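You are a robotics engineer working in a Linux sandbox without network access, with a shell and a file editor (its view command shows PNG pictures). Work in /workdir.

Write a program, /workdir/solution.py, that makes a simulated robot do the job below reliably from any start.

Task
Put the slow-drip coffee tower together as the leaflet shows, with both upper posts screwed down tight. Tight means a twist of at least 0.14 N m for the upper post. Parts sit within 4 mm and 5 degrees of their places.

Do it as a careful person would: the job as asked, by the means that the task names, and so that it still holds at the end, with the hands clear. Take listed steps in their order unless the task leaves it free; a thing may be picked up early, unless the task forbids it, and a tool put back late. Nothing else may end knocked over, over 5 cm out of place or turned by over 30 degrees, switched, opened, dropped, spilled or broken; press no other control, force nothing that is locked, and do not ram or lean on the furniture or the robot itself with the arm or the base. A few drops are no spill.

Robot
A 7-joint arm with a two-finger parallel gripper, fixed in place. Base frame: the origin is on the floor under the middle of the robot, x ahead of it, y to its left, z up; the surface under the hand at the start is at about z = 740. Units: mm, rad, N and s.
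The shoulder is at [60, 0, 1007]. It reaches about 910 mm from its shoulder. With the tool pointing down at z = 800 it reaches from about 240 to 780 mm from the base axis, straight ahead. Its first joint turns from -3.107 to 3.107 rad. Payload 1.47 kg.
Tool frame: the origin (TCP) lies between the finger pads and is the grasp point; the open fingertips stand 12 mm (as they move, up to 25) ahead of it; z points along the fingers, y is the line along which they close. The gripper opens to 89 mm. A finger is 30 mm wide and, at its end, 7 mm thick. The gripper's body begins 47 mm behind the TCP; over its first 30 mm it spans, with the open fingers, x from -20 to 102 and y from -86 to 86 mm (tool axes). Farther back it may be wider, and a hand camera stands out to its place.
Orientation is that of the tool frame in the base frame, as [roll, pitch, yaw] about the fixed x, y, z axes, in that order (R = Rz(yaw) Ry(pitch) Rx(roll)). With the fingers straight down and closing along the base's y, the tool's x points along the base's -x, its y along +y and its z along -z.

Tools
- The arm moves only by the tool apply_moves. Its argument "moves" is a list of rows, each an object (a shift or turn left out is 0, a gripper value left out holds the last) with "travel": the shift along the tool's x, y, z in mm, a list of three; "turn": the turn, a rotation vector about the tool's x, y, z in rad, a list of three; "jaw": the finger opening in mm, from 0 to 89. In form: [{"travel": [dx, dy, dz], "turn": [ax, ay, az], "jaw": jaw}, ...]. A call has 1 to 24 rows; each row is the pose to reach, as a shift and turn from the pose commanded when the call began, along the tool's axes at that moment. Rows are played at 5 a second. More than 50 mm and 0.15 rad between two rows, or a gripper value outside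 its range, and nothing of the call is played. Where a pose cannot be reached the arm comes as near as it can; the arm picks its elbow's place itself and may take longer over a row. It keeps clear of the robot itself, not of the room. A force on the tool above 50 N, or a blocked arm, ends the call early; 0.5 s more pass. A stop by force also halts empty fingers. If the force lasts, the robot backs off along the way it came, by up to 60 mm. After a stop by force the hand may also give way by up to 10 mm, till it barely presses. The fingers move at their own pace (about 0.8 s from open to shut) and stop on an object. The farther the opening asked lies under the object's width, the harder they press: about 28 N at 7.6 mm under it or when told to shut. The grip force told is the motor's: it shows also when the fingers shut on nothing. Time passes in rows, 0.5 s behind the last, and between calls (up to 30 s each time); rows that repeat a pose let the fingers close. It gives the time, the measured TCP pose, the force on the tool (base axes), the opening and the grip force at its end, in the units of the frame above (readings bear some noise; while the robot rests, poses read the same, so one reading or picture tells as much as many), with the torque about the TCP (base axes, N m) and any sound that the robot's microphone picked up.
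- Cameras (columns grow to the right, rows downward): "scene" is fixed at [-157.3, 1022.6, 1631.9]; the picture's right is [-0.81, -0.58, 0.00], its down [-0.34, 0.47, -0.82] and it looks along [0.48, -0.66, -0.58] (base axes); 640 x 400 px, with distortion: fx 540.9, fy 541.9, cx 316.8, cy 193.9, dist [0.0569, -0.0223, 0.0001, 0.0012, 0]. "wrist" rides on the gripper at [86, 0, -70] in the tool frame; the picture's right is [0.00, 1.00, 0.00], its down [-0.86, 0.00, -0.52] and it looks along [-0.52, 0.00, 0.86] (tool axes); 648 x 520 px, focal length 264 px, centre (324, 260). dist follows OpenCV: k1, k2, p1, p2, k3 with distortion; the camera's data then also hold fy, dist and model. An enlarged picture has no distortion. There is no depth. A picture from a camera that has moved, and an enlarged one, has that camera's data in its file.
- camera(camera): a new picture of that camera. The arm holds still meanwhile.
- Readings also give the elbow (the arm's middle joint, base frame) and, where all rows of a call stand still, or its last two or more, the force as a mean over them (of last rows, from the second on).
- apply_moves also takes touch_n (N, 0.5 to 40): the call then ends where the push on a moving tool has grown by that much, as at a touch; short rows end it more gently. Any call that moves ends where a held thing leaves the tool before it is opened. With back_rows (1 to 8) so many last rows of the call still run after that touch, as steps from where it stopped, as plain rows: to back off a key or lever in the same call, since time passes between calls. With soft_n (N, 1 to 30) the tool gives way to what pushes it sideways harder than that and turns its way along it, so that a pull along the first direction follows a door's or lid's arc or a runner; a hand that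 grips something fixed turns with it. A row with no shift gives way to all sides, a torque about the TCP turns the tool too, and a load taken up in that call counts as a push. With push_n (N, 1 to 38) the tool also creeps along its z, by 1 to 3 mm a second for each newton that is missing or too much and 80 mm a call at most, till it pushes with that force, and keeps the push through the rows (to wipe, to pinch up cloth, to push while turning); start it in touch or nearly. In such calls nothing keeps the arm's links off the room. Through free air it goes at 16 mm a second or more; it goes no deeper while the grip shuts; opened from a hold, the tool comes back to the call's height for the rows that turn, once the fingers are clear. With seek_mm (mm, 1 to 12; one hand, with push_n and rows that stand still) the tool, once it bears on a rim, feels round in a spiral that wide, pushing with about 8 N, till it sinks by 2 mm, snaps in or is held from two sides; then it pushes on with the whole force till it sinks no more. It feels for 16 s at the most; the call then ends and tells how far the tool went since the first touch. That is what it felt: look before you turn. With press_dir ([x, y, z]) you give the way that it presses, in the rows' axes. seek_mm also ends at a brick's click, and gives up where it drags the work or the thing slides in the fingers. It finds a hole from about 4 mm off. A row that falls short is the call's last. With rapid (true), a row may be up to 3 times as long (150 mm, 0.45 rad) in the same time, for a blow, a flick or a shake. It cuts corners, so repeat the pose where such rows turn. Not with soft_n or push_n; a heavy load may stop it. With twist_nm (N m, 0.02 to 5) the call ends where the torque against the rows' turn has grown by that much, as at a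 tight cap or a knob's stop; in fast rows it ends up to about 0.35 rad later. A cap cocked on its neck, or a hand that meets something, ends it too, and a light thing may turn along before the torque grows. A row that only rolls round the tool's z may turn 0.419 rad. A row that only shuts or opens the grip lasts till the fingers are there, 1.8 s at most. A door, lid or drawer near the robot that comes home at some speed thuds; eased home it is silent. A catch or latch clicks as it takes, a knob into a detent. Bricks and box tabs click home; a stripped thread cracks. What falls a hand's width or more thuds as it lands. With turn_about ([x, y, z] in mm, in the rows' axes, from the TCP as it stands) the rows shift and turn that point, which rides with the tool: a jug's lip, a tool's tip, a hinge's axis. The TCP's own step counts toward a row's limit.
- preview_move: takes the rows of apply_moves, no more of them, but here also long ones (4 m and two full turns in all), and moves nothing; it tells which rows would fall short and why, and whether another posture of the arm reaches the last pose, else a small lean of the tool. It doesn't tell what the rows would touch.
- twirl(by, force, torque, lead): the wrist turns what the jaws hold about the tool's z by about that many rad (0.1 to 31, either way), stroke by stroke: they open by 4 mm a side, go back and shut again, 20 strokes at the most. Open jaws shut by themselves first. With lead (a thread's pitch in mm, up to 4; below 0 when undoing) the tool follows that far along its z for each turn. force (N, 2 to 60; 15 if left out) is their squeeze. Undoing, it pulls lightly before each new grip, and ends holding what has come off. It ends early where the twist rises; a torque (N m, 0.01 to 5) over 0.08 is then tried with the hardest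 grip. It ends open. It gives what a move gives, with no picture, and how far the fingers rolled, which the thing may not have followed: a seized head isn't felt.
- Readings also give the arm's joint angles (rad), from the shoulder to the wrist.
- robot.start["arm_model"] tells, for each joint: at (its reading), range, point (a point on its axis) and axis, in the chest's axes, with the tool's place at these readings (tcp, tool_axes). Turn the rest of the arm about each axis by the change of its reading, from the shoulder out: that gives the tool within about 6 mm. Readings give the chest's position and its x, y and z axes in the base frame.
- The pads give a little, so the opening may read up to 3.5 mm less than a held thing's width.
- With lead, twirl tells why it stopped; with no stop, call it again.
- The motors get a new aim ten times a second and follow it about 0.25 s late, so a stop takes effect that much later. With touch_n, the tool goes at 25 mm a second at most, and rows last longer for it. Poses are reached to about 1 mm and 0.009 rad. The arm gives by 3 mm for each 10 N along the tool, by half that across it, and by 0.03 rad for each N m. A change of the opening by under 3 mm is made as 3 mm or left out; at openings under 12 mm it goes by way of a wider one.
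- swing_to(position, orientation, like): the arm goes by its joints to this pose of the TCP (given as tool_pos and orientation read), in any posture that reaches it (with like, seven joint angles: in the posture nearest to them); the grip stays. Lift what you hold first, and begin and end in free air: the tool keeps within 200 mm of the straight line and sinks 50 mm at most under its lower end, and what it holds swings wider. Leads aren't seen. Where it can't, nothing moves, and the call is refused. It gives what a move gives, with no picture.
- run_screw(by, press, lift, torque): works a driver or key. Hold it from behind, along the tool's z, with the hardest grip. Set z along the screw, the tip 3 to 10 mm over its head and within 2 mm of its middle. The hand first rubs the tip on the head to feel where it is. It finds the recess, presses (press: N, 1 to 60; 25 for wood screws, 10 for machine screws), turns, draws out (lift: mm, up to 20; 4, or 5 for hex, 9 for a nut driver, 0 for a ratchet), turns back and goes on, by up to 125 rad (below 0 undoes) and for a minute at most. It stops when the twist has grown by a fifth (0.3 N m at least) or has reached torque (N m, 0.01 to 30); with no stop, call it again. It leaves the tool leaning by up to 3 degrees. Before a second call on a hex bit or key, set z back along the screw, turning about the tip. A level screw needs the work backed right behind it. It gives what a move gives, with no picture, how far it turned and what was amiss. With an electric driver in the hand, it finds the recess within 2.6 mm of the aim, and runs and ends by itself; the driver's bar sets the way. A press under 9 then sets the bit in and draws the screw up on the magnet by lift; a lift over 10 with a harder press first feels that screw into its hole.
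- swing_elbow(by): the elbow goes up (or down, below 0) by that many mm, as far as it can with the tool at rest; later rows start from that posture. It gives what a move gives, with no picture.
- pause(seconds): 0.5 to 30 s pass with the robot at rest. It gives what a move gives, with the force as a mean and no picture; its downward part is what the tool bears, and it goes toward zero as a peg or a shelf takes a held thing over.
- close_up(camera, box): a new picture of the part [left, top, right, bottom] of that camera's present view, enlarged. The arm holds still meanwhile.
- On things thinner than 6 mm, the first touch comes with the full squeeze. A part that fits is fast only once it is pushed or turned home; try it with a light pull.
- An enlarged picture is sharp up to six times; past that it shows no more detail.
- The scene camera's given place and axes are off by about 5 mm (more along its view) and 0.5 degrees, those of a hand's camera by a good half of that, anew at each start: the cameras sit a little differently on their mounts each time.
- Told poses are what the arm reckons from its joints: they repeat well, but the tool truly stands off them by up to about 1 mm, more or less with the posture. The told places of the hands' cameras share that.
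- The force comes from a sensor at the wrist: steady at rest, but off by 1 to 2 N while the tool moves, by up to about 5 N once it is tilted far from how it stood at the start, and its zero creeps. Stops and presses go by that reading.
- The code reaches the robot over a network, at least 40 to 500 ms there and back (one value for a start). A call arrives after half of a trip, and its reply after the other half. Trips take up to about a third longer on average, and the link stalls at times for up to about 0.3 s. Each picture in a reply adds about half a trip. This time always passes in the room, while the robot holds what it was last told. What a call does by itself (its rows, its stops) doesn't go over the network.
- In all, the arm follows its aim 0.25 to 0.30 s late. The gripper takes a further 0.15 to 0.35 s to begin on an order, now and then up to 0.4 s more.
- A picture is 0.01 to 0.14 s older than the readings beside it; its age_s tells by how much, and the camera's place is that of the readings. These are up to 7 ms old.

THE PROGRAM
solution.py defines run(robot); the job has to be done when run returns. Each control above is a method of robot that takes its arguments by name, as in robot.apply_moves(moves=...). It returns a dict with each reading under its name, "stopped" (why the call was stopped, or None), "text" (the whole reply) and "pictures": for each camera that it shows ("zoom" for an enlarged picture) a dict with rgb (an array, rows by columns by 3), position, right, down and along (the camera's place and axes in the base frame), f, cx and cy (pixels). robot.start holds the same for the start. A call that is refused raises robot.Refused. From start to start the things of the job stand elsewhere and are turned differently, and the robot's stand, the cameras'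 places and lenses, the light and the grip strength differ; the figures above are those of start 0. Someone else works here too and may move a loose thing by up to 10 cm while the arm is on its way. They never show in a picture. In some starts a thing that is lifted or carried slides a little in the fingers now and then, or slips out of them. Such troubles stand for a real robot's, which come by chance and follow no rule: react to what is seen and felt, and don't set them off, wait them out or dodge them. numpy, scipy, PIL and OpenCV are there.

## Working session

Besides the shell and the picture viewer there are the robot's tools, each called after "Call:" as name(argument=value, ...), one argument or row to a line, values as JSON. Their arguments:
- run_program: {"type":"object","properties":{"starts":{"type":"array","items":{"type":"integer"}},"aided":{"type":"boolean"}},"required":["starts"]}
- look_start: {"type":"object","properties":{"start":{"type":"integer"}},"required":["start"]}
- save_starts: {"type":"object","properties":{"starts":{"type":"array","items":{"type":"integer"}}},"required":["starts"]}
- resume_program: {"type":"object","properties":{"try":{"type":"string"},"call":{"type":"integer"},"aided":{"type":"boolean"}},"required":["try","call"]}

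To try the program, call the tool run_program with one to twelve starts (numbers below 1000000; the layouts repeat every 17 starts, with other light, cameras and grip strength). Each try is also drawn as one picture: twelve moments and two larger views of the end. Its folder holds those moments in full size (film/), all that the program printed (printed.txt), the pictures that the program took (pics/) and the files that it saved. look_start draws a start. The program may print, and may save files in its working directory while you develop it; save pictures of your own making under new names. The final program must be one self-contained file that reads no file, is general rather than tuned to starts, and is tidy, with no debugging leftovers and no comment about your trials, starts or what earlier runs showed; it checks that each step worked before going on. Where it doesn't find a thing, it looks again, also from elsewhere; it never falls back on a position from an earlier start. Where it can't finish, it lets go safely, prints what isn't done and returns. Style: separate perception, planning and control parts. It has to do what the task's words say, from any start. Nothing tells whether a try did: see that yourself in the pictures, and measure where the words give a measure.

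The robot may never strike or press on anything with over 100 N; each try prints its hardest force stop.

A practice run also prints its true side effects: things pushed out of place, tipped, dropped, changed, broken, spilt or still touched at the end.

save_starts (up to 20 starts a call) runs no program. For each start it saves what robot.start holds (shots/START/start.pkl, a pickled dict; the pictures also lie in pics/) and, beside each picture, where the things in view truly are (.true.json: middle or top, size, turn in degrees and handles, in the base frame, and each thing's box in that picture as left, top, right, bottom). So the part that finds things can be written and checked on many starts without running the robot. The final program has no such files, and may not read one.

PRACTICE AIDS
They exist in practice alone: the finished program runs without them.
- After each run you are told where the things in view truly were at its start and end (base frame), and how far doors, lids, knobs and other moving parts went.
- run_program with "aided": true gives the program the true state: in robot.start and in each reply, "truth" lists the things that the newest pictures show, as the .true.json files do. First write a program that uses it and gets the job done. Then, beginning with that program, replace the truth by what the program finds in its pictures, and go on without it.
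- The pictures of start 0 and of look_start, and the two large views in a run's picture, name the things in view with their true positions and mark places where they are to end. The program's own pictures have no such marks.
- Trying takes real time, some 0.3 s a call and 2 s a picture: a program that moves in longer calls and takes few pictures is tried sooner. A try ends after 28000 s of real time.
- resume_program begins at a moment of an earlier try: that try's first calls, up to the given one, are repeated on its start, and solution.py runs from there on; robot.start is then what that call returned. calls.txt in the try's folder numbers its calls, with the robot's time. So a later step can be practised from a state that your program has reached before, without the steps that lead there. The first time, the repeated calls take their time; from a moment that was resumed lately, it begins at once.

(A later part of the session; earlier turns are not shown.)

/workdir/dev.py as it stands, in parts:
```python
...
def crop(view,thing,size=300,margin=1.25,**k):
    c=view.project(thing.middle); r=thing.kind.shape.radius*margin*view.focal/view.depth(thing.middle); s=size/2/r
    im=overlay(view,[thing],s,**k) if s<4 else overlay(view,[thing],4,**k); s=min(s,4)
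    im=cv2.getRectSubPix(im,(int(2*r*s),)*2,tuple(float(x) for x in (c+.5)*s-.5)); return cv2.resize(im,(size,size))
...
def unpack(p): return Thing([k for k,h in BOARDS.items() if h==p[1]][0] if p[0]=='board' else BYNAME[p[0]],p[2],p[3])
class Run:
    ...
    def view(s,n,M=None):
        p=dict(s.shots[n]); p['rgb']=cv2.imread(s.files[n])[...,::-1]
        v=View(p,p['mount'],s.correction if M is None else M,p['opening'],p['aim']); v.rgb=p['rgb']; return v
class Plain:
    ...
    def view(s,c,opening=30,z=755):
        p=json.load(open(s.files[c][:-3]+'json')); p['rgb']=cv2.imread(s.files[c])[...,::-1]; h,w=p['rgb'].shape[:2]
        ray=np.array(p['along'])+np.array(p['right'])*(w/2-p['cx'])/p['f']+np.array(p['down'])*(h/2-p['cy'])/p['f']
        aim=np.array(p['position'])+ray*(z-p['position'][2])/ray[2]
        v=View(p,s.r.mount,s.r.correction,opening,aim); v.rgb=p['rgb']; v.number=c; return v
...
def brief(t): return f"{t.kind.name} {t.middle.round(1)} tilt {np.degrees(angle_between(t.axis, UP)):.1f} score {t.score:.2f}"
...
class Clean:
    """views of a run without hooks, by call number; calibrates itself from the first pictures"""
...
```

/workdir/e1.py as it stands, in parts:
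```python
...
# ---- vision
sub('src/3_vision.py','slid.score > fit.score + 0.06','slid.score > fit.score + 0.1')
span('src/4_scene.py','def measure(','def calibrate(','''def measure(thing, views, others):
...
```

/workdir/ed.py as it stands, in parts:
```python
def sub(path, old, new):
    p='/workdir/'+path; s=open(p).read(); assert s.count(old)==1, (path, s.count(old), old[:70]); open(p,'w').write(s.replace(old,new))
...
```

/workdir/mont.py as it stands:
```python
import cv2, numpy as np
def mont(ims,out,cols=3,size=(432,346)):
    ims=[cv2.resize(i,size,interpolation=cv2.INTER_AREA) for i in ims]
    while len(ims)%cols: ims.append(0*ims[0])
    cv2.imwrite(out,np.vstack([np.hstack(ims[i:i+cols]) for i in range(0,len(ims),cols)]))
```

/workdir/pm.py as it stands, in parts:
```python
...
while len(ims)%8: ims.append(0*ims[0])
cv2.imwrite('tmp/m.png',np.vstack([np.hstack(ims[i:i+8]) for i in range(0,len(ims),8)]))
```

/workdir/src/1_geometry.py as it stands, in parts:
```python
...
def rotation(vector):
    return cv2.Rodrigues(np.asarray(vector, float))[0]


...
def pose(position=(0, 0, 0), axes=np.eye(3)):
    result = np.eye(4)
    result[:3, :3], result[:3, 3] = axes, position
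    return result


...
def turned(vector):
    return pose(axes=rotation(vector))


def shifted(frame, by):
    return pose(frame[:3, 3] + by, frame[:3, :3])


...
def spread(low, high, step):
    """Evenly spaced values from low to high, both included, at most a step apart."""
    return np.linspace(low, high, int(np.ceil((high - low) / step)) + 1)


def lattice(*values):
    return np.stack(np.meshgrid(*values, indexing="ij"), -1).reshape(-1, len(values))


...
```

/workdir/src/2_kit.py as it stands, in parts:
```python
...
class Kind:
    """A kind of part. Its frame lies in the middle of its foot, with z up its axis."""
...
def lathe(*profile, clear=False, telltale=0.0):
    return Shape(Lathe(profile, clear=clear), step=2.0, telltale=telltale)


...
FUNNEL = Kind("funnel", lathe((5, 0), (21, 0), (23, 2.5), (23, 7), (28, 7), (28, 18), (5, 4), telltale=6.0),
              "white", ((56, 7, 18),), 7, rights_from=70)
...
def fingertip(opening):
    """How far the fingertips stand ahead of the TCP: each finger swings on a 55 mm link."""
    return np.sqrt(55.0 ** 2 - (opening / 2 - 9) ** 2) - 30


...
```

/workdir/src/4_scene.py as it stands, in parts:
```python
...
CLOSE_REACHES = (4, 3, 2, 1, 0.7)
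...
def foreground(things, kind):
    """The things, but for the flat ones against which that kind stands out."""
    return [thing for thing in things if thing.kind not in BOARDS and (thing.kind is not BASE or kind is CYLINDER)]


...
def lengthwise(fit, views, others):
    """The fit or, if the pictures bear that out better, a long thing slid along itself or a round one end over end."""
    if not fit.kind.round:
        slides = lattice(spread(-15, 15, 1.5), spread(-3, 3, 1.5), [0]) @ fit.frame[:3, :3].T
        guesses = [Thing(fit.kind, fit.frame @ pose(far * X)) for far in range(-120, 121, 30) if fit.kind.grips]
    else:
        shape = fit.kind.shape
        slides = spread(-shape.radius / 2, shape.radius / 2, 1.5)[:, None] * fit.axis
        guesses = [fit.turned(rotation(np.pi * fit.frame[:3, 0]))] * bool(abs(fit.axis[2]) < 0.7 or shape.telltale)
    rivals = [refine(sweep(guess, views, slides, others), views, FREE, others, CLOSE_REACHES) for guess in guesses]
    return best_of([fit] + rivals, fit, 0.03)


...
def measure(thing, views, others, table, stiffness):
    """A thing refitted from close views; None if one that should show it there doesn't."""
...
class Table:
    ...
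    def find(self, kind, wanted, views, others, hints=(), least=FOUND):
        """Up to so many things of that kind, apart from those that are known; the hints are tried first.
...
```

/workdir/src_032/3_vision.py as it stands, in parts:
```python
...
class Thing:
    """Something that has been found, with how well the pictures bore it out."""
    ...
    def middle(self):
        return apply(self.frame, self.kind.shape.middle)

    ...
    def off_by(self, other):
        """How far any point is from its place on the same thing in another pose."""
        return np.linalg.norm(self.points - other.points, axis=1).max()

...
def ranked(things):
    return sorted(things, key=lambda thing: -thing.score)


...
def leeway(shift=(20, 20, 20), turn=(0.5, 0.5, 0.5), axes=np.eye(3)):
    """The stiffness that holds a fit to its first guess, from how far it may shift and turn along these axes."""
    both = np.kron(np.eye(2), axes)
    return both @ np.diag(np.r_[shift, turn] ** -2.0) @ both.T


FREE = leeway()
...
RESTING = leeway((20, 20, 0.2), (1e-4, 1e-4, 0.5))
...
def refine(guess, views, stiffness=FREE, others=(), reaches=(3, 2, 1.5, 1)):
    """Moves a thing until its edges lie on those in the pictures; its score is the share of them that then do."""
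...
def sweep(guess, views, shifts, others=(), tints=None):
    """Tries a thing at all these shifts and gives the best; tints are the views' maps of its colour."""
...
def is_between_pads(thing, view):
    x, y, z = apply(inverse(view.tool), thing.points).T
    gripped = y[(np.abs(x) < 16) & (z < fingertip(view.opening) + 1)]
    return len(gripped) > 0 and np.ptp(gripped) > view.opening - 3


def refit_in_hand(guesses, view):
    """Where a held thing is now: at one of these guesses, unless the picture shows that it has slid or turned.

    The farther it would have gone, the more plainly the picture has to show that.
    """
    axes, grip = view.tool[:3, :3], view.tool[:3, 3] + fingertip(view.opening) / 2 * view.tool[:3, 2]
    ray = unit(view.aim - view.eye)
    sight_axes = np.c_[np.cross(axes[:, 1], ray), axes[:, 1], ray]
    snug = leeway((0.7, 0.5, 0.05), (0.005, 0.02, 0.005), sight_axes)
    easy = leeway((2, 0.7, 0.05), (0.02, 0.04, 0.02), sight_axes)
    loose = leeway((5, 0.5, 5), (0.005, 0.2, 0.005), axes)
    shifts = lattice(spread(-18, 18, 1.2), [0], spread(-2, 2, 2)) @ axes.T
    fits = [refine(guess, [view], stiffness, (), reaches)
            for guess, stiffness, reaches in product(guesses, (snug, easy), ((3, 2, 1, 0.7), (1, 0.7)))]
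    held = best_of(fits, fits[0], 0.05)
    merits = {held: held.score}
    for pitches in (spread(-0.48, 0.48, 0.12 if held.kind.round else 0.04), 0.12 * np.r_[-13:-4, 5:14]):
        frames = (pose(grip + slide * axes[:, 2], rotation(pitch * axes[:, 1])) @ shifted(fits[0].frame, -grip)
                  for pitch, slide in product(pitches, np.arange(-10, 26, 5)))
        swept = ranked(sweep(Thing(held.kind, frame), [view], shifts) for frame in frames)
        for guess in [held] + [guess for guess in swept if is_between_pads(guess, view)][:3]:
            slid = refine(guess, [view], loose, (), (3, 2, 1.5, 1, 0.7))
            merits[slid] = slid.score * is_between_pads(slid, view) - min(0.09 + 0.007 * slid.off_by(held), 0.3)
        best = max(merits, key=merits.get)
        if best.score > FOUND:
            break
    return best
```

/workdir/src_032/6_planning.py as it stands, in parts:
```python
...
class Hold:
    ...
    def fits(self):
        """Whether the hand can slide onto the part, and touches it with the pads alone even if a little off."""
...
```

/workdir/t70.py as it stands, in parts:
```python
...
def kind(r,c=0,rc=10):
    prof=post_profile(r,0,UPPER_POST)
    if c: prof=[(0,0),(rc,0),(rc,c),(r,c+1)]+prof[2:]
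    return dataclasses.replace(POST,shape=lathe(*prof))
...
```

```bash
cd /workdir && cat src/8_job.py
```

```text
# ======================================================================================
# The job
# ======================================================================================

TIGHTENING_TORQUE, POST_OPENING = 0.22, 36.0
FELT_WITHIN = 2.0                       # of its place, a part has to be felt to bear
HOVER = 7.0                             # over a seat, before a part goes in
SHUT = 3.0                              # the opening with nothing in the fingers
PADS_GIVE = (-2.0, 4.5)                 # how much less than a held part's width the opening may be
ALL_ROUND = np.array([1.15, 2.45, -2.45, -1.15])    # bearings to look at something from
MOST_TRIES = 9                          # at any one step of the leaflet


class Job:
    def __init__(self, robot):
        self.arm, self.kinematics, self.place = Arm(robot), Kinematics(robot.start), Workplace()
        self.camera, self.planner = Camera(robot, self.arm), Planner(self.kinematics)
        self.hold, self.taken_from, self.focus = None, None, None
        self.has_bearings, self.tight = False, set()

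    # ---- getting about

    def body(self):
        """Points on the hand and on what it holds, in the tool frame."""
        hand = hand_points(round(self.arm.opening))
        return np.vstack([hand, self.hold.points]) if self.hold else hand

    def go(self, goal):
        """Takes the hand, with what it holds, over everything in the way to a pose."""
        route = self.planner.route(self.arm.aim, goal, self.body(), self.place.terrain())
        if route is None:
            raise OutOfReach("there is no clear way for the hand")
        self.arm.follow(route.out)
        for leg in route.legs:
            self.arm.travel(leg)
        if route.down and self.arm.feel(route.down):
            raise Trouble("the hand met something on its way down")

    def carry_toward(self, goal):
        """Carries the held part low over the table for as much of the way as it can, so that it can't fall far."""
        terrain = self.place.terrain()
        inward = self.planner.inward(self.arm.aim, self.body(), terrain)
        if inward and self.arm.feel(inward):
            raise Trouble(f"a {self.hold.kind.name} has slipped or met something")
        tool = self.planner.low_stop(self.arm.aim, goal, self.body(), terrain)
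        if tool is not None:
            with suppress(OutOfReach):
                self.go(tool)

    def high_above(self, angle):
        """A pose for a wide view in that direction from the robot, and the spot that it looks at."""
        foot = self.kinematics.shoulder * [1, 1, 0] + NOMINAL_TABLE * UP
        target = foot + 540 * level(angle)
        return self.planner.aimed(foot + 440 * level(angle) + 540 * UP, target, self.camera.mount), target

    def swing(self, tool):
        """Takes the hand, which is high up already, to another such pose from whatever posture the arm is in."""
        if not self.arm.swing(tool, self.kinematics.solve(tool)):
            self.arm.unwind()
            self.arm.follow([tool])

    def withdraw(self):
        """Takes the hand up and away from everything."""
        tool = self.high_above(np.clip(heading(self.arm.tool[:3, 3] - self.kinematics.shoulder), -1.6, 1.6))[0]
        try:
            self.go(tool)
        except Trouble:
            self.arm.feel([shifted(self.arm.aim, max(0, tool[2, 3] - 60 - self.arm.aim[2, 3]) * UP)], touch=10)
            self.swing(tool)

    # ---- looking

    def overview(self, headings):
        """Whole pictures from high above."""
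        views = []
        for angle in np.radians(headings):
            tool, target = self.high_above(angle)
            if views:
                self.arm.follow([tool])
            else:
                self.swing(tool)
            views.append(self.camera.whole(target))
        return views

    def look_round(self, points, bearings, distance, border):
        """Pictures of these points from several sides."""
        views, target = [], (points.min(0) + points.max(0)) / 2
        if (self.arm.tool[:3, 3] - target) @ np.cross(UP, target) < 0:
            bearings = bearings[::-1]
        for bearing in bearings:
            tool = self.planner.vantage(target, bearing, distance, self.camera.mount, self.body(), self.place.terrain())
            if tool is not None:
                with suppress(OutOfReach):
                    self.go(tool)
                    views.append(self.camera.close_up(points, border))
        return views

    def look_at(self, thing, tool, stiffness, last=None):
        """Refits a thing from two close pictures, taken with the hand near this pose and turned like it."""
        views, others = [], self.place.near(thing)
        for lookout in self.planner.lookouts(tool, self.body(), self.hold, thing, self.camera.sight_from,
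                                             self.place.terrain(), others, last):
            self.go(lookout)
            views.append(self.camera.close_up(thing.points, 15))
            if self.hold:
                views[-1].mask(Thing(self.hold.kind, self.arm.tool @ self.hold.frame))
        seen = measure(thing, views, others, self.place.table, stiffness)
        if seen is None:
            self.focus = thing.middle
            if thing in self.place.loose:
                self.place.strike(thing)
            raise Trouble(f"a {thing.kind.name} is not where it was")
        return seen

    def get_bearings(self):
        """Finds the table, the base and the boards, and calibrates the camera on the base."""
        place, wide = self.place, []
        place.loose, place.boards = [], []
        for headings in ((-25, 0, 25, 50, 75), (62, 37, 12, -12, -37, -62)):
            wide += self.overview(headings)
            place.table = Table(wide)
            bases = place.table.find(BASE, 1, wide, [])
            if bases:
                break
        else:
            raise Trouble("the base is nowhere to be seen")
        place.base, views = bases[0], []
        for spin in (-2.2, -0.75, 0.75, 2.2):
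            axes = rotation((heading(place.base.middle) + spin) * UP) @ rotation(np.pi * X)
            self.go(pose(place.base.frame[:3, 3] + 235 * UP, axes))
            views.append(self.camera.close_up(place.base.points, 12))
        views += self.look_round(place.base.points, (1.5, np.pi, -1.5), 270, 12) + wide
        place.base = calibrate(place.base, views)[0]
        place.base, self.camera.correction = calibrate(place.base, views, self.feel_plate() - PLATE)
        place.table.height = place.base.frame[2, 3]
        place.table.trace(wide)
        place.loose = place.table.find(SHELF, 2, wide, [place.base])
        boards = [place.table.board_under(shelf, wide) for shelf in place.loose]
        place.boards = [board for board in boards if board.score > 0.6 * FOUND]
        self.has_bearings = True

    def feel_plate(self):
        """The height of the base's plate, from a light touch with the shut fingers."""
        base = self.place.base.frame
        across = base[:3, 1] * np.sign(base[:3, 1] @ base[:3, 3])
        tool = pose(base[:3, 3] + (PLATE + fingertip(0)) * UP, rotation(heading(across) * UP) @ rotation(np.pi * X))
        self.arm.jaw(0)
        self.go(shifted(tool, 8 * UP))
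        touched = self.arm.feel([shifted(tool, -8 * UP)], 1.0, 4)
        height = self.arm.tool[2, 3] - fingertip(0)
        self.arm.feel([shifted(self.arm.aim, 20 * UP)])
        if not touched:
            raise Trouble("the base's plate is not where it was seen")
        return height

    def look_over(self, zones, turn=0.0):
        """Pictures of these circles on the table from all round."""
        views = []
        for middle, radius in sorted(zones, key=lambda zone: heading(zone[0])):
            area = circle(radius, self.place.table.height + 15, 50)[0] + middle * [1, 1, 0]
            views += self.look_round(area, ALL_ROUND + turn, 140 + 1.3 * radius, 0)
        return views

    def look_at_tower(self):
        points = np.vstack([thing.points[::20] for thing in (self.place.base, *self.place.placed.values())])
        return self.look_round(points, (1.0, 2.0, np.pi, -2.0, -1.0), 330, 20)

    def rounds(self):
        """Ever wider sets of views, each with the spots to search first in it and the least score for a find."""
        place = self.place
        usual = [(zone.middle - 15 * place.table.back, 230) for zone in (place.base, *place.boards)]
        seats = [place.seat(step)[:3, 3] for step in self.pending()[:1]]
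        if self.focus is not None and place.is_over_tower(self.focus):
            yield self.look_at_tower() + self.look_over([(self.focus, 160)]), seats, FOUND
        elif self.focus is not None:
            yield self.look_over([(self.focus, 160)]), (), FOUND
        yield self.look_over(usual), (), FOUND
        if place.placed:
            yield self.look_at_tower(), seats + place.perches(), FOUND
        yield self.look_over(place.table.zones(), 0.4), (), GLIMPSED
        yield self.look_over(usual, -0.5), (), GLIMPSED

    def survey(self):
        """Looks over the work area till every part has been found."""
        for views, hints, least in self.rounds():
            self.place.review(views, hints, least)
            self.look_closer(views)
            if not any(map(self.place.missing, PARTS)):
                break
        self.focus = None
        self.place.table.refuted.clear()

    def look_closer(self, views):
        """Has a close look at each part that these views have shown only faintly."""
        visited = []
        for _ in range(10):
            for part in [part for part in self.place.loose if part.is_faint and part not in visited][:1]:
                visited.append(part)
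                close_views = self.look_round(part.points, ALL_ROUND, 200 + part.kind.shape.radius, 35)
                self.place.verify(part, close_views, views)

    # ---- handling parts

    def take(self, part, transfer):
        hold, tool, opening, tuck = transfer.hold, transfer.pick.tool, transfer.pick.opening, transfer.pick.tuck
        depth = max(hold.depth, tuck)
        self.arm.jaw(opening)
        seen = self.look_at(part, shifted(backed_off(tool, tuck), hold.depth * UP), FREE, backed_off(tool, depth + 12))
        motion, part.frame = seen.frame @ inverse(part.frame), seen.frame
        tool, self.focus = motion @ tool, part.middle
        if np.linalg.norm(turn_of(motion)) > 0.4:
            raise Trouble(f"a {part.kind.name} lies otherwise than it seemed to")
        try:
            self.grip(part, hold, Stance(tool, opening, tuck=tuck))
        except Trouble:
            self.planner.failed.append(tool)
            self.let_go(opening, depth)
            raise
        self.place.loose.remove(part)
        self.taken_from = part.frame

    def grip(self, part, hold, stance):
        """Slides the open fingers onto a part, shuts them and lifts it."""
        arm, tool, tuck = self.arm, stance.tool, stance.tuck
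        if arm.feel([backed_off(tool, max(hold.depth, tuck)), tool]):
            if arm.off_by(tool) > 4:
                raise Trouble(f"the fingers met something beside a {part.kind.name}")
            arm.play([backed_off(arm.aim, 1.5)])
        grasped = inverse(arm.tool) @ part.frame
        arm.jaw(0)
        if not PADS_GIVE[0] < hold.width - arm.opening < PADS_GIVE[1]:
            raise Trouble(f"the fingers have not closed on a {part.kind.name} as they should")
        self.hold = Hold(part.kind, shifted(grasped, -apply(grasped, part.kind.shape.middle)[1] * Y), hold.width)
        way_out = [shifted(backed_off(arm.aim, back), rise * UP) for back, rise in ((0, 4), (tuck, 4), (tuck, LIFT))]
        if arm.feel(way_out if tuck else way_out[2:], touch=15):
            raise Trouble(f"a {part.kind.name} could not be lifted")

    def holding(self):
        return self.hold is not None and self.arm.opening > SHUT

    def let_go(self, opening, depth):
        self.hold = None
        self.arm.jaw(opening)
        self.arm.feel([backed_off(self.arm.aim, depth + 12)])

    def check_hold(self, least=0.0):
        """Sees how the part sits in the fingers now, with at least that score once it has slid; tells if it has."""
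        hold = self.hold
        if not self.holding():
            raise Trouble(f"a {hold.kind.name} has slipped out of the fingers")
        guesses = [Thing(hold.kind, self.arm.tool @ frame) for frame in (hold.frame, *hold.former)]
        seen = refit_in_hand(guesses, self.camera.close_up(np.vstack([guess.points for guess in guesses]), 22))
        slid = bool(seen.off_by(guesses[0]) > 2.5)
        former = hold.former + (hold.frame,) * slid
        self.hold = Hold(hold.kind, inverse(self.arm.tool) @ seen.frame, hold.width, former=former)
        if seen.score < (least if former else least / 2):
            raise Trouble(f"it is not plain how a {hold.kind.name} sits in the fingers")
        return slid

    def new_stance(self, frame, rise):
        """The stance for bringing the held part into this frame, now that it has slid."""
        stance = self.planner.stance(frame, self.hold, self.place.terrain(), rise)
        if stance is None:
            raise Trouble(f"a {self.hold.kind.name} has slid too far in the fingers")
        return stance

    def line_up(self, step, stance):
        """Brings the held part over its seat, as both are now seen; gives the stance with the part at home."""
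        place, above = self.place, (step.kind.entry + HOVER) * UP
        seen = self.look_at(place.landmark(step), shifted(stance.tool, above), LEVEL)
        place.go_by(step, seen)
        for look in range(5):
            if self.check_hold(least=0.5):
                stance = self.new_stance(place.seat(step), above[2])
            elif look:
                break
            self.go(shifted(self.hold.tool_for(place.seat(step), stance.tool), above))
        stance = Stance(self.hold.tool_for(place.seat(step), stance.tool), stance.opening)
        self.arm.feel([shifted(stance.tool, above)])
        return stance

    def put(self, step, stance):
        """Seats the held part, and sees that it sits right."""
        place, allowance = self.place, FELT_WITHIN + THREAD_LENGTH * (step.kind is POST)
        for push in (10.0, 16.0, 25.0):
            stance = self.line_up(step, stance)
            short = self.arm.lower(stance.tool)
            if short > allowance and self.holding():
                short = self.arm.lower(stance.tool, push if short < step.kind.entry - FELT_WITHIN else 9.0)
            if short > allowance and self.holding():
                short = self.arm.seek(stance.tool, push)
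            if short < allowance and self.holding():
                break
            self.arm.feel([shifted(self.arm.aim, (step.kind.entry + HOVER) * UP)], touch=15)
        else:
            raise Trouble(f"a {step.kind.name} does not go into its place")
        part = Thing(step.kind, place.seat(step))
        place.loose.append(part)
        self.focus = part.middle
        self.let_go(stance.opening, self.hold.depth)
        seen = refine(part, [self.camera.close_up(part.points, 12)], RESTING, place.near(part), CLOSE_REACHES)
        if seen.score < FOUND or not place.is_seated(step, seen):
            raise Trouble(f"a {step.kind.name} does not sit right")
        place.loose.remove(part)
        place.placed[step] = part

    def set_down(self, frame, stance):
        """Sets the held part down off the tower, and finds out how it has come to rest."""
        home = self.hold.tool_for(frame, stance.tool)
        self.go(shifted(home, LIFT * UP))
        if self.check_hold() and angle_between(self.hold.tool_for(frame, home)[:3, 2], home[:3, 2]) > 0.08:
            stance = self.new_stance(frame, LIFT)
            self.go(shifted(stance.tool, LIFT * UP))
        home = self.hold.tool_for(frame, stance.tool)
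        self.arm.feel([shifted(home, LIFT * UP)])
        if self.arm.lower(home) > 8 and self.hold.kind.spout and frame[2, 2] > 0.99:
            self.arm.seek(home, 10.0)
        part = Thing(self.hold.kind, self.arm.tool @ self.hold.frame)
        self.place.loose.append(part)
        self.focus = part.middle
        self.let_go(stance.opening, self.hold.depth)

    def clearing(self, parts, seat):
        """The part to set aside, with the way to do it: one of these, to lie more handily, or one that hems them in."""
        place, planner = self.place, self.planner
        for part in parts:
            if not place.burdens(part):
                yield part, planner.removal(part, place.berths(part), place.terrain(part), seat)
        for part in parts:
            gaps = {other: other.distance(part.probes).min() for other in place.loose if other is not part}
            neighbours = sorted((other for other in gaps if gaps[other] < 90), key=gaps.get)
            if neighbours and planner.can_grasp(part, place.terrain(part, *neighbours)):
                neighbours.sort(key=lambda other: not planner.can_grasp(part, place.terrain(part, other)))
            else:
                neighbours = []
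            for other in place.burdens(part) + neighbours:
                if not place.burdens(other):
                    berths = [berth for berth in place.berths(other) if part.distance(berth[:3, 3]) > 70]
                    yield other, planner.removal(other, berths, place.terrain(other))

    def nudge(self, part, path):
        """Pushes a part lightly with the shut fingers, and comes back the same way."""
        entry, start, end = path
        self.arm.jaw(0)
        self.go(entry)
        self.focus = part.middle + (end - start)[:3, 3]
        if not self.arm.feel([start], touch=4):
            self.arm.feel([end], 3.0, 4)
            self.arm.feel([start])
        self.arm.feel([entry])

    def make_room(self, parts, seat=None):
        """Frees one of these parts by setting something aside or pushing it into the open; tells whether it could."""
        for mover, transfer in self.clearing(parts, seat):
            if transfer:
                self.take(mover, transfer)
                self.set_down(transfer.seat, transfer.place)
                return True
        for part in parts:
            path = self.planner.dislodging(part, self.place.terrain(part))
            if path:
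                self.nudge(part, path)
                return True
        return False

    def fit(self, step):
        """Takes a part of the step's kind to its seat, or makes room for that."""
        place, seat = self.place, self.place.seat(step)
        blockers, parts = place.blockers(step), [part for part in place.loose if part.kind is step.kind]
        if not parts:
            raise Trouble(f"no {step.kind.name} is to be found")
        for part in sorted(parts, key=lambda part: np.linalg.norm(part.middle - seat[:3, 3])):
            place.table.yield_to(part)
            if not place.burdens(part) and blockers in ([], [part]):
                transfer = self.planner.transfer(part, seat, place.terrain(part))
                if transfer:
                    self.take(part, transfer)
                    self.carry_toward(transfer.place.tool)
                    return self.put(step, transfer.place)
            if step.kind is SHELF and len(parts) > 1 and self.make_room([part], seat):    # while the tower is low
                return self.survey()
        if not self.make_room(blockers or parts, None if blockers else seat):
            raise Trouble(f"no {(blockers or parts)[0].kind.name} can be reached")
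        return self.survey()

    def tighten(self, step):
        """Screws an upper post down till it takes the torque, and sees that it has come down on the shelf."""
        place, post = self.place, self.place.placed[step]
        tool = self.planner.over_post(place.seat(step))
        if tool is None:
            raise Trouble("a post is too far off to be turned")
        self.focus = post.middle
        self.arm.jaw(POST_OPENING)
        self.go(tool)
        resists = any("twist" in (self.arm.twirl(
            by=31.0, force=15.0, torque=TIGHTENING_TORQUE, lead=THREAD_PITCH)["stopped"] or "") for _ in range(8))
        self.arm.jaw(POST_OPENING)
        self.arm.unwind()
        seen = self.look_at(post, self.arm.aim, STANDING)
        if not resists or (seen.frame - place.seat(step))[2, 3] > SEATED_WITHIN:
            raise Trouble("a post is not screwed down")
        self.tight.add(step)

    # ---- the whole

    def pending(self):
        self.tight &= set(self.place.placed)
        return [step for step in self.place.steps
                if step not in (self.tight if step.kind is POST else self.place.placed)]

    def empty_hand(self):
        """Sets down whatever is held: where it came from, in the open or, failing that, on what is under it."""
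        if self.hold:
            self.arm.jaw(0)
        try:
            if self.holding():
                self.check_hold()
                terrain, held = self.place.terrain(), Thing(self.hold.kind, self.arm.tool @ self.hold.frame)
                for frame in [self.taken_from] + self.place.berths(held):
                    stance = self.planner.stance(frame, self.hold, terrain, LIFT)
                    if stance:
                        return self.set_down(frame, stance)
        except Trouble as trouble:
            self.report(trouble)
        if self.holding():
            self.arm.feel([shifted(self.arm.aim, -400 * UP)], touch=4)
            self.let_go(self.hold.width + 12, self.hold.depth)
        if self.hold:
            self.hold, self.focus = None, self.arm.tool[:3, 3]
        return None

    def take_stock(self):
        """Empties the hand and finds out how things lie now."""
        self.empty_hand()
        if self.place.base:
            self.withdraw()
        if not self.has_bearings:
            self.get_bearings()
        self.survey()

    def assemble(self):
        """Works through the leaflet, taking stock anew after each trouble."""
        tries, informed = Counter(), False
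        while self.pending() and tries[self.pending()[0]] < MOST_TRIES:
            tries[self.pending()[0]] += 1
            try:
                if not informed:
                    self.take_stock()
                informed = True
                for step in self.pending()[:1]:
                    if step in self.place.placed:
                        self.tighten(step)
                    else:
                        self.fit(step)
                if not self.pending():
                    self.place.review(self.look_at_tower())
            except (Trouble, self.arm.robot.Refused) as trouble:
                self.report(trouble)
                informed = False

    def finish(self):
        """Leaves the hand empty and clear of everything."""
        try:
            self.empty_hand()
            if self.place.base:
                self.withdraw()
        except (Trouble, self.arm.robot.Refused) as trouble:
            self.report(trouble)

    def report(self, trouble):
        print(f"Trouble: {trouble}.")


def run(robot):
    job = Job(robot)
    job.assemble()
    job.finish()
    pending = job.pending()
    print("Not done: " + ", ".join(step.kind.name for step in pending) if pending else "The tower is complete.")
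```

```bash
cd /workdir && sed -n 295,420p src/4_scene.py && sed -n 95,215p src/5_workplace.py
```

```text
            if fit.axis[2] > 0.97 and abs(fit.frame[2, 3] - self.height - rest) < 5:
                options.append(refine(stood_up(fit, self.height + rest), views, RESTING, others, (2, 1)))
                options[-1].score += 0.04
        return best_of(options)

    def gaps(self, fit, others):
        """How far each point of a fit is from the table, and from each of the other things."""
        heights = fit.points[:, 2] - self.height
        return [np.where(self.top[plan_cells(fit.points)], heights, np.abs(heights)),
                *(other.distance(fit.points) for other in others)]

    def is_sunk(self, fit, others):
        return any(np.mean(gap < -2.5) > 0.03 for gap in self.gaps(fit, others))

    def judged(self, fit, views, others):
        """The fit, marked down where its colour is wrong, it was barely seen or it could not lie so."""
        inside = fit.points[::7]
        shown = [view.shows(inside, others) for view in views]
        shares = [view.tint(fit.kind.colour, self.tone)[view.cells(view.project(inside))][seen]
                  for view, seen in zip(views, shown)]
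        fit.score *= min(1.0, (0.85 if fit.kind.colour == "glass" else 0.4) + 2 * np.concatenate(shares + [[0]]).mean())
        doubts = [sum(seen.mean() > 0.3 for seen in shown) < 2, self.is_sunk(fit, others),
                  fit.kind.round and np.min(self.gaps(fit, others)) > 3]
        doubts += [1 + (other.kind is fit.kind) for other in others if np.linalg.norm(other.middle - fit.middle) < 12]
        doubts += [other.kind is fit.kind and np.abs(other.points - fit.points).mean() < 3 for other in self.refuted]
        fit.score *= 0.65 ** sum(doubts)
        return fit

    def find(self, kind, wanted, views, others, hints=(), least=FOUND):
        """Up to so many things of that kind, apart from those that are known; the hints are tried first.

        The longer the search goes on, the fainter the finds that it is content with, down to the least score.
        """
        seeds, found = [(hint, 1.0) for hint in hints] + self.seeds(kind, 14, views, others), []
        searches = [(votes * odds, spot, attitudes) for spot, votes in seeds for attitudes, odds in attitudes_of(kind)]
        if kind is SHELF:
            searches += [(votes / 2, *self.propped(kind, spot, views, others)) for spot, votes in seeds[:4]]
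            searches += [(1.0, hint, rolled_about(other.frame[:3, 0]))
                         for hint, other in product(hints[:2], others) if other.kind is BASE]
        for done, (_, spot, attitudes) in enumerate(sorted(searches, key=lambda search: -search[0])):
            if sum(thing.score > max(PLAINLY_FOUND - 0.004 * done, FOUND + 0.05) for thing in found) >= wanted:
                break
            if all(thing.score < PLAINLY_FOUND or np.linalg.norm((thing.middle - spot)[:2]) > kind.shape.radius * 0.7
                   for thing in found):
                fit = self.search(kind, spot, views, attitudes, others)
                rivals = [thing for thing in found if np.mean(thing.distance(fit.points) < 1.5) > 0.1]
                if fit.score > max([least] + [rival.score for rival in rivals]):
                    found = [thing for thing in found if thing not in rivals] + [fit]
        return ranked(found)[:wanted]

    def board_under(self, shelf, views):
        """The parts board that a shelf lies on."""
        along = shelf.frame[:3, 0] * np.sign(shelf.frame[:3, 1] @ self.back)
        frame = pose([*shelf.frame[:2, 3], self.height], rotation(heading(along) * UP))
        return best_of([refine(Thing(kind, frame), views, RESTING, [shelf]) for kind in BOARDS])
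        self.bearer(step).frame = seen.frame

    def is_built_in(self, step):
        """Whether another part rests on the step's, or a shelf lies over it."""
        return any(later.support is step or (later.kind is SHELF and later.height > step.height + step.kind.entry)
                   for later in self.placed)

    def is_over_tower(self, spot):
        height = spot[2] - self.table.height
        return height > 60 and self.base.distance(spot - height * UP) < 60

    def has_left_its_seat(self, step, views):
        """Whether the views speak plainly against a placed part being where it was put."""
        part = self.placed[step]
        others = self.near(part)
        views = nearest_views(views, part, others)
        if len(views) < 2 or self.is_built_in(step):
            return False
        there, seen = refine(part, views, FIXED, others, (2, 1)), refit(part, views, others)
        if self.is_seated(step, seen, slack=2) or np.linalg.norm(seen.middle - part.middle) < SEATED_WITHIN:
            return seen.score < 0.6 * FOUND
        return there.score < 0.5 * FOUND or seen.score > max(FOUND, there.score + 0.1)

    def perches(self):
        """Spots on the tower on which a fallen part may have come to lie."""
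        spots = []
        for step, part in self.placed.items():
            top = part.kind.shape.points[:, 2].max()
            if part.kind is SHELF:
                spots += [*apply(part.frame, lattice(spread(-110, 110, 22), (-11, 11), [top]))]
            elif not any(later.support is step for later in self.placed):
                spots += [*apply(part.frame, lattice([0], [0], spread(max(0, top - 30), top - 5, 15)))]
        return spots[::-1]

    def review(self, views, hints=(), least=FOUND):
        """Brings all this up to date from new views: refits what is there, strikes what is gone and seeks it."""
        base = Thing(BASE, self.base.frame)
        for base in [base] if confirm(base, views, self.near(self.base)) else self.table.find(BASE, 1, views, []):
            self.move_tower(base.frame)
        for board in self.boards:
            confirm(board, views, self.near(board))
        self.review_loose(views, hints, least)
        count = len(self.placed)
        for step in reversed(self.steps) if not self.missing(SHELF) else ():    # a stray shelf may hide a seat
            if step in self.placed and self.has_left_its_seat(step, views):
                self.loose.append(self.placed.pop(step))
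        if len(self.placed) < count:
            self.review_loose(views, hints, least)

    def review_loose(self, views, hints, least):
        lost = [part for part in self.loose if not confirm(part, views, self.near(part))]
        self.loose = [part for part in self.loose if part not in lost]
        for kind in filter(self.missing, PARTS):
            self.look_for(kind, views, [part.footing for part in lost if part.kind is kind] + [*hints], least)
        self.count_seated()

    def count_seated(self):
        """Counts the loose parts that have been seen in their seats as placed."""
        for step, part in product(self.steps, self.loose):
            is_open = step not in self.placed and step.support in (None, *self.placed)
            if is_open and part.kind is step.kind and part.score > 0 and self.is_seated(step, part, aside=2):
                self.loose.remove(part)
                self.placed[step] = Thing(step.kind, self.seat(step))

    def strike(self, part):
        self.loose.remove(part)
        self.table.refuted.append(part)

    def verify(self, part, close_views, views):
        """Strikes a faintly seen part unless closer views bear it out, and seeks another in its stead."""
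        others = self.near(part)
        seen, close_views = part, nearest_views(close_views, part, others)
        if len(close_views) > 1:
            seen = turned_about(refit(part, close_views, others), close_views, others, self.table)
            singly = [refine(seen, [view], NEARLY_FIXED, others, (3, 2, 1)).score for view in close_views]
            seen.score = max(seen.score, np.median(singly))
            seen = self.table.judged(seen, close_views, others)
        if seen.score > FOUND + 0.05 * (seen is not part):
            part.frame, part.score = seen.frame, BEYOND_DOUBT
        else:
            self.strike(part)
            self.look_for(part.kind, close_views + views, [part.footing], FOUND)
        self.count_seated()

    def look_for(self, kind, views, spots, least):
        """Looks for the missing parts of a kind, first at these spots."""
        if kind is POST:
            pegs = [apply(board.frame, np.array([BOARDS[board.kind] * PEG[0], PEG[1], 0])) for board in self.boards]
            spots += [peg for peg in pegs if all(thing.distance(peg + 50 * UP) > 0 for thing in self.loose)]
        found = self.table.find(kind, self.missing(kind), views, self.things(), spots, least)
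        self.loose += found
        if kind is SHELF and len(self.boards) < 2:
            boards = [self.table.board_under(shelf, views) for shelf in found]
            self.boards += [board for board in boards if board.score > 0.6 * FOUND]
```

```bash
cd /workdir && export PYTHONPATH=.:$PYTHONPATH; cat > tmp/t.py <<'E'
from dev import *
r=Clean('032_start283'); T=r.table; O=[r.base]+r.boards
V=[r.view(c,68) for c in (266,268,270,272)]; C=[r.view(c,68) for c in (274,281,288,293)]; M=[r.view(c,68) for c in (296,301)]
f=T.find(FUNNEL,1,V,O)[0]; print(brief(f))
for vs in (V,C,M):
    fit=refine(f,vs,FREE,O,CLOSE_REACHES); sh=fit.kind.shape
    slides = spread(-sh.radius / 2, sh.radius / 2, 1.5)[:, None] * fit.axis
    g=fit.turned(rotation(np.pi * fit.frame[:3, 0])); s=sweep(g,vs,slides,O); print(brief(fit),'|',brief(s),'|',brief(refine(s,vs,FREE,O,CLOSE_REACHES)))
    s=sweep(g,vs,slides,()); print('   no others',brief(s),'|',brief(refine(s,vs,FREE,(),CLOSE_REACHES)))
    u=refine(Thing(FUNNEL,pose([*f.middle[:2],743])),vs,FREE,(),CLOSE_REACHES); print('   sunk, no others',brief(u))
ims=[crop(v,t,300) for t in (fit,u) for v in M]; cv2.imwrite('tmp/m.png',np.hstack(ims))
E
python3 tmp/t.py
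```

```text
funnel [468.3 439.8 759.7] tilt 179.9 score 0.64
funnel [468.3 439.8 759.7] tilt 179.9 score 0.64 | funnel [468.3 439.8 774.4] tilt 0.1 score 0.54 | funnel [468.6 439.7 774.2] tilt 5.5 score 0.33
   no others funnel [468.3 439.8 774.4] tilt 0.1 score 0.55 | funnel [468.6 439.7 774.2] tilt 5.5 score 0.33
   sunk, no others funnel [468.4 439.7 752.5] tilt 0.1 score 0.45
funnel [468.2 440.  759.6] tilt 179.3 score 0.64 | funnel [468.3 439.9 772.8] tilt 0.7 score 0.53 | funnel [468.6 439.8 773.5] tilt 4.2 score 0.37
   no others funnel [468.3 439.9 772.8] tilt 0.7 score 0.53 | funnel [468.6 439.8 773.5] tilt 4.2 score 0.37
   sunk, no others funnel [468.3 439.8 752.3] tilt 0.1 score 0.44
funnel [468.4 439.8 759.2] tilt 179.7 score 0.73 | funnel [468.3 439.8 772.4] tilt 0.3 score 0.52 | funnel [468.3 439.7 773.1] tilt 1.1 score 0.46
   no others funnel [468.3 439.8 772.4] tilt 0.3 score 0.52 | funnel [468.3 439.7 773.1] tilt 1.1 score 0.46
   sunk, no others funnel [468.3 439.8 752.1] tilt 0.3 score 0.50
```

```bash
cd /workdir && export PYTHONPATH=.:$PYTHONPATH; cat > tmp/e.py <<'E'
from ed import *
sub('src/4_scene.py','''        shape = fit.kind.shape
        slides = spread(-shape.radius''','''        shape, others = fit.kind.shape, foreground(others, fit.kind)
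        slides = spread(-shape.radius''')
sub('src/4_scene.py','"""The fit or, if the pictures bear that out better, a long thing slid along itself or a round one end over end."""','"""The fit or, if the views bear that out better, a long thing slid along itself or a round one end over end."""')
E
python3 tmp/e.py; grep -n "FITS" -A3 debug.py | sed -n 8,40p | cut -c1-260
cat > tmp/t2.py <<'E'
from dev import *
from multiprocessing import Pool
def work(d):
    r=Run(d); out=[]
    for f in r.fits:
        if f[2] is None or f[2][0]!='funnel': continue
        old=unpack(f[2]); V=[r.view(n) for n in f[1]]; O=[unpack(o) for o in f[3]]
        if not old.score: continue
        a=refit_in_hand(O,V[0]) if f[0]=='hand' else measure(old,V,O,r.table,FREE)
        if a is None or a.off_by(old)>1: print(d,f[0],f[1],brief(old),'->', a and brief(a), [brief(o) for o in O][:2], V[0].opening); continue
        out.append((f[0]=='hand',old.score,a.score,a.off_by(old)))
    return out
ds=[os.path.basename(d) for d in sorted(glob.glob('runs/030_*'))]
cv2.setNumThreads(1)
with Pool(2) as p: res=np.array(sum(p.map(work,ds,1),[]))
for h in (0,1): x=res[res[:,0]==h]; print(len(x),x.min(0),x.mean(0),x.max(0))
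E
python3 tmp/t2.py
```

```text
77:    r = orig(thing, views, others, table, stiffness); FITS.append(("measure", [v.number for v in views], pack(r or thing), [pack(o) for o in others]))
78-    log("    measure", thing.kind.name, [v.number for v in views], r and diff(thing, r)); return r
79-@gwrap("refit_in_hand")
80-def _(orig, guesses, view):
81:    held = guesses[0]; r = orig(guesses, view); FITS.append(("hand", [view.number], pack(r), [pack(held)])); R = view.tool[:3, :3]
82-    big = np.linalg.norm(r.points - held.points, axis=1).max() > 2.5
83-    log("    SLID" if big else "    hand", view.number, f"d {(r.middle - held.middle) @ R} {np.degrees(turn_of(r.frame @ inverse(held.frame)) @ R).round(1)} score {r.score:.2f}"); return r
84-@wrap(Workplace, "is_seated")
030_start255 hand [43] funnel [481.6  52.5 805. ] tilt 0.2 score 0.83 -> funnel [480.9  52.3 813.5] tilt 2.6 score 0.31 ['funnel [481.7  52.2 812.7] tilt 0.1 score 0.00'] 54.1
030_start251 measure [46, 47] funnel [493.4 139.4 758.3] tilt 0.4 score 0.73 -> None ['board [566.9 213.  753.1] tilt 0.0 score 0.60', 'post [652.6 179.1 801.6] tilt 0.2 score 0.72'] 68.7
20 [0.   0.83 0.83 0.  ] [0.   0.89 0.88 0.02] [0.   0.91 0.91 0.06]
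40 [1.   0.73 0.76 0.01] [1.   0.81 0.83 0.03] [1.   0.86 0.86 0.1 ]
```

```bash
cd /workdir && export PYTHONPATH=.:$PYTHONPATH; grep -n -B6 -A4 "SLID 43" runs/030_start255/log.txt | cut -c1-200
cat > tmp/t.py <<'E'
from dev import *
r=Run('030_start255')
f=[f for f in r.fits if f[0]=='hand' and f[1]==[43]][0]
v=r.view(43); g=unpack(f[3][0]); old=unpack(f[2])
print(v.tool[:3,2], is_between_pads(old,v), is_between_pads(g,v))
a=refit_in_hand([g],v); print(brief(a))
K=Kind("funnel", lathe((5, 0), (21, 0), (23, 2.5), (23, 7), (28, 7), (28, 18), (5, 4)), *[getattr(FUNNEL,n) for n in list(FUNNEL.__dataclass_fields__)[2:]])
b=refit_in_hand([Thing(K,g.frame)],v); print(brief(b))
cv2.imwrite('tmp/m.png',np.hstack([crop(v,t,330) for t in (g,old,a)]))
E
python3 tmp/t.py
```

```text
51-[301 73 c127]   take funnel [ 396.1 -221.2  759.2] tilt 0.0 score 0.83 costs 1.9 0.8 3.5 foot [-0.    0.   31.11] ax [ 0.  0. -1.]
52-[328 73 c134]     measure funnel [38, 39] d [-0.21 -0.04  0.08] [-0. -0.  0.] score 0.91
53-[335 73 c137]     taken 54.3
54-[339 73 c139]     carried 192 left 95 z 851 4s
55-[348 74 c145]     measure server [40, 41] d [-0.42 -0.73 -0.63] [-0.  0. -0.] score 0.70
56-[348 74 c146]     hand 42 d [-0.44  0.15 -0.4 ] [0.  0.2 0. ] score 0.81
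57:[357 75 c151]     SLID 43 d [-0.02 -0.24  7.71] [-0.  -0.2  0. ] score 0.83
58-[363 75 c155]     hand 44 d [-0.02  0.26 -0.01] [0.  0.3 0. ] score 0.80
59-[368 75 c157]     lower from [-0.26  0.02 14.1 ] to [ 0.84 -0.08  0.2 ] calls 1 54.1
60-[372 75 c160]     seated True d [ 0.75  0.05 -0.03] [-0. -0.  0.] score 0.87
61-[372 75 c160] STEP funnel 45.0
[-0.01  0.   -1.  ] True True
funnel [480.9  52.3 813.5] tilt 2.6 score 0.31
funnel [481.5  52.4 804.9] tilt 0.3 score 0.83
```

```bash
cd /workdir && export PYTHONPATH=.:$PYTHONPATH; 
cat > tmp/t.py <<'E'
from dev import *
K=Kind("funnel", lathe((5, 0), (21, 0), (23, 2.5), (23, 7), (28, 7), (28, 18), (5, 4)), *[getattr(FUNNEL,n) for n in list(FUNNEL.__dataclass_fields__)[2:]])
r=Run('030_start255')
f=[f for f in r.fits if f[0]=='hand' and f[1]==[43]][0]
view=r.view(43); g=unpack(f[3][0]); old=unpack(f[2])
axes, grip = view.tool[:3, :3], view.tool[:3, 3] + fingertip(view.opening) / 2 * view.tool[:3, 2]
shifts = lattice(spread(-18, 18, 1.2), [0], spread(-2, 2, 2)) @ axes.T
loose = leeway((5, 0.5, 5), (0.005, 0.2, 0.005), axes)
for k in (FUNNEL,K):
    res=[]
    for pitch,slide in product(spread(-.48,.48,.12),np.arange(-10,26,5)):
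        s=sweep(Thing(k,pose(grip + slide * axes[:, 2], rotation(pitch * axes[:, 1])) @ shifted(g.frame, -grip)),[view],shifts); res.append((s.score,pitch,slide,s))
    res.sort(key=lambda x:-x[0])
    for sc,p,sl,s in res[:6]: print(f'{sc:.2f} {p:.2f} {sl}',is_between_pads(s,view),brief(refine(s,[view],loose,(),(3,2,1.5,1,.7))))
    print()
r=Clean('032_start283')
for k in (FUNNEL,K):
  for c,z in ((197,790),(319,790)):
    v=r.view(c,68,800); xy=[468,67] if c==197 else [471.5,157]
    a=refine(Thing(k,pose([*xy,z])),[v],RESTING,(),CLOSE_REACHES); b=Thing(k,pose([*xy,797])).turned(rotation(np.pi*X)); b=refine(b,[v],RESTING,(),CLOSE_REACHES); print(c,brief(a),brief(b))
E
python3 tmp/t.py
```

```text
0.72 -0.36 20 False funnel [475.9  51.6 795.9] tilt 24.3 score 0.51
0.72 -0.24 20 False funnel [478.   51.9 800.3] tilt 6.0 score 0.54
0.71 -0.36 15 True funnel [478.4  52.  799.9] tilt 19.9 score 0.55
0.71 -0.48 20 False funnel [476.4  51.6 796.5] tilt 24.6 score 0.54
0.70 -0.24 10 True funnel [479.2  52.1 801.1] tilt 18.7 score 0.57
0.70 -0.24 15 False funnel [477.8  51.9 799. ] tilt 20.2 score 0.52

0.72 -0.36 20 False funnel [476.5  51.5 796.5] tilt 19.6 score 0.46
0.72 -0.24 20 False funnel [479.8  52.1 802.7] tilt 3.0 score 0.65
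0.70 0.00 10 True funnel [481.5  52.4 804.9] tilt 0.4 score 0.83
0.70 0.00 15 False funnel [481.3  52.4 804.7] tilt 0.6 score 0.82
0.70 -0.48 20 False funnel [476.4  51.5 796.5] tilt 21.4 score 0.44
0.69 -0.36 15 True funnel [478.3  51.9 799.2] tilt 17.9 score 0.47

197 funnel [468.3  66.4 799. ] tilt 0.0 score 0.85 funnel [468.3  66.4 806. ] tilt 180.0 score 0.42
319 funnel [471.9 155.9 799. ] tilt 0.0 score 0.58 funnel [471.8 155.9 806. ] tilt 180.0 score 0.76
197 funnel [468.3  66.4 799. ] tilt 0.0 score 0.86 funnel [468.3  66.4 806. ] tilt 180.0 score 0.49
319 funnel [471.9 155.9 799. ] tilt 0.0 score 0.74 funnel [471.8 155.9 806. ] tilt 180.0 score 0.74
```

```bash
cd /workdir && export PYTHONPATH=.:$PYTHONPATH; cat > tmp/e.py <<'E'
from ed import *
sub('src/3_vision.py','''        frames = (pose(grip + slide * axes[:, 2], rotation(pitch * axes[:, 1])) @ shifted(fits[0].frame, -grip)
                  for pitch, slide in product(pitches, np.arange(-10, 26, 5)))
        swept = ranked(sweep(Thing(held.kind, frame), [view], shifts) for frame in frames)
        for guess in [held] + [guess for guess in swept if is_between_pads(guess, view)][:3]:
''','''        frames = (pose(grip + slide * axes[:, 2], rotation(pitch * axes[:, 1])) @ shifted(fits[0].frame, -grip)
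                  for pitch, slide in product(pitches, np.arange(-10, 26, 5)))
        swept = ranked(sweep(Thing(held.kind, frame), [view], shifts) for frame in frames)
        swept = [guess for guess in swept if is_between_pads(guess, view)]
        unturned = [guess for guess in swept[6:] if np.allclose(guess.axis, fits[0].axis)]
        for guess in [held] + swept[:6] + unturned[:2]:
''')
E
python3 tmp/e.py
cat > tmp/t2.py <<'E'
from dev import *
from multiprocessing import Pool
def work(d):
    r=Run(d); out=[]
    for f in r.fits:
        if f[0]!='hand': continue
        old=unpack(f[2]); V=[r.view(n) for n in f[1]]; O=[unpack(o) for o in f[3]]
        if not old.score: continue
        a=refit_in_hand(O,V[0])
        if a is None or a.off_by(old)>1 or old.off_by(O[0])>2.5: print(d,f[1],brief(old),'->', brief(a), round(a.off_by(old),1), round(old.off_by(O[0]),1)); continue
        out.append((f[0]=='hand',old.score,a.score,a.off_by(old)))
    return out
ds=[os.path.basename(d) for d in sorted(glob.glob('runs/030_*')+glob.glob('runs/029_*')) if os.path.exists(d+'/end.pkl') and os.path.exists(d+'/pics')]
cv2.setNumThreads(1)
with Pool(2) as p: res=np.array(sum(p.map(work,ds,1),[]))
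for h in (1,): x=res[res[:,0]==h]; print(len(x),x.min(0),x.mean(0),x.max(0))
E
time python3 tmp/t2.py
```

```text
029_start248 [74] shelf [381.  480.2 874.4] tilt 2.4 score 0.68 -> shelf [381.  480.2 874.7] tilt 2.1 score 0.67 0.8 7.8
029_start248 [104] cylinder [589.4 143.5 790.7] tilt 167.6 score 0.57 -> cylinder [589.7 142.3 788.4] tilt 172.6 score 0.57 6.0 54.3
029_start248 [173] globe [ 361.2  306.3 1004.1] tilt 0.4 score 0.78 -> globe [ 361.5  307.  1004.6] tilt 0.6 score 0.73 1.0 1.5
029_start248 [194] lid [ 490.5  401.  1038. ] tilt 0.5 score 0.83 -> lid [ 490.5  400.9 1037.8] tilt 0.6 score 0.83 0.2 4.2
029_start254 [45] server [460.  109.2 777.2] tilt 19.6 score 0.61 -> server [460.1 109.3 777.4] tilt 19.6 score 0.60 0.2 15.1
029_start254 [105] cylinder [384.1 371.7 867.2] tilt 0.4 score 0.72 -> cylinder [383.9 371.6 867. ] tilt 0.4 score 0.72 0.3 6.2
030_start254 [47] server [481.8 391.9 804.5] tilt 2.4 score 0.68 -> server [481.8 391.9 804.5] tilt 2.4 score 0.68 0.0 4.5
030_start254 [76] shelf [351.5 477.2 875.8] tilt 0.9 score 0.44 -> shelf [350.3 477.2 872.7] tilt 3.6 score 0.81 9.6 2.6
030_start254 [86] shelf [351.7 476.9 875.9] tilt 0.1 score 0.44 -> shelf [351.1 477.2 873.6] tilt 2.5 score 0.79 8.2 2.4
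030_start254 [87] shelf [417.8 402.4 854.1] tilt 2.6 score 0.85 -> shelf [417.8 402.4 854.1] tilt 2.6 score 0.85 0.0 7.8
030_start254 [159] shelf [483.9 327.5 966.6] tilt 0.1 score 0.78 -> shelf [484.  327.5 966.6] tilt 0.1 score 0.78 0.1 3.0
030_start258 [126] spreader [539.2 100.4 922.4] tilt 0.8 score 0.83 -> spreader [538.6 100.3 921.5] tilt 1.2 score 0.84 1.6 3.7
030_start258 [139] shelf [ 422.6  114.4 1112.8] tilt 4.0 score 0.81 -> shelf [ 423.2  114.6 1113.1] tilt 4.2 score 0.81 0.9 15.8
538 [1.  0.4 0.4 0. ] [1.   0.74 0.75 0.02] [1.   0.86 0.86 0.71]
real	1m42.608s
user	3m13.504s
sys	0m3.045s
```

```bash
cd /workdir && export PYTHONPATH=.:$PYTHONPATH; sed -i 's/round(old.off_by(O\[0\]),1));/round(old.off_by(O[0]),1),flush=True);/; s/a.off_by(old)>1 or old.off_by(O\[0\])>2.5/a.off_by(old)>2 or (d=="030_start255" and f[1]==[43])/' tmp/t2.py; time python3 tmp/t2.py
```

```text
029_start251 [73] post [565.7 386.3 925. ] tilt 1.1 score 0.64 -> post [566.7 387.1 926. ] tilt 0.8 score 0.69 2.0 2.8
029_start248 [104] cylinder [589.4 143.5 790.7] tilt 167.6 score 0.57 -> cylinder [589.7 142.3 788.4] tilt 172.6 score 0.57 6.0 54.3
029_start251 [147] finial [231.6 612.5 960.9] tilt 28.7 score 0.70 -> finial [218.4 588.8 977. ] tilt 0.3 score 0.75 39.3 40.1
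029_start251 [148] finial [282.9 502.8 953.6] tilt 72.0 score 0.46 -> finial [292.8 519.  976.1] tilt 84.4 score 0.53 32.9 59.1
030_start254 [76] shelf [351.5 477.2 875.8] tilt 0.9 score 0.44 -> shelf [350.3 477.2 872.7] tilt 3.6 score 0.81 9.6 2.6
030_start254 [86] shelf [351.7 476.9 875.9] tilt 0.1 score 0.44 -> shelf [351.1 477.2 873.6] tilt 2.5 score 0.79 8.2 2.4
030_start255 [43] funnel [481.6  52.5 805. ] tilt 0.2 score 0.83 -> funnel [481.9  52.5 805.5] tilt 0.3 score 0.84 0.8 7.8
554 [1.  0.4 0.4 0. ] [1.   0.74 0.75 0.03] [1.   0.86 0.86 1.86]
real	1m39.080s
user	3m8.905s
sys	0m2.980s
```

```bash
cd /workdir && export PYTHONPATH=.:$PYTHONPATH; cat build.py | head -30; python3 build.py && awk 'length>120' solution.py; grep -n -i "pickle\|debug\|open(\|trial\|start[0-9 ]" solution.py | head; python3 -m pyflakes solution.py 2>&1 | head; wc -l solution.py; python3 -c "import solution"; cp solution.py solution_033.py; rm -rf src_033; cp -r src src_033; df -h /workdir | tail -1
```

```text
import glob,sys
s=''.join(open(f).read() for f in sorted(glob.glob('/workdir/src/[0-9]_*.py')))
for extra in sys.argv[1:]: s+=open(extra).read()
open('/workdir/solution.py','w').write(s); print(len(s.splitlines()),'lines')
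2410 lines
63:    """The pose that share of the way from start to end."""
168:                found.append((start + t * run, np.tile(unit(run), (count, 1)), np.ones(count, bool)))
1254:    """Poses along the straight way from start to end, the start left out."""
1704:        """The tool's poses, with the joint angles, as these turn evenly from start to end; None if that isn't clear."""
python3.13: No module named pyflakes
2410 solution.py
/dev/vda        252G   13G   70G  15% /
```

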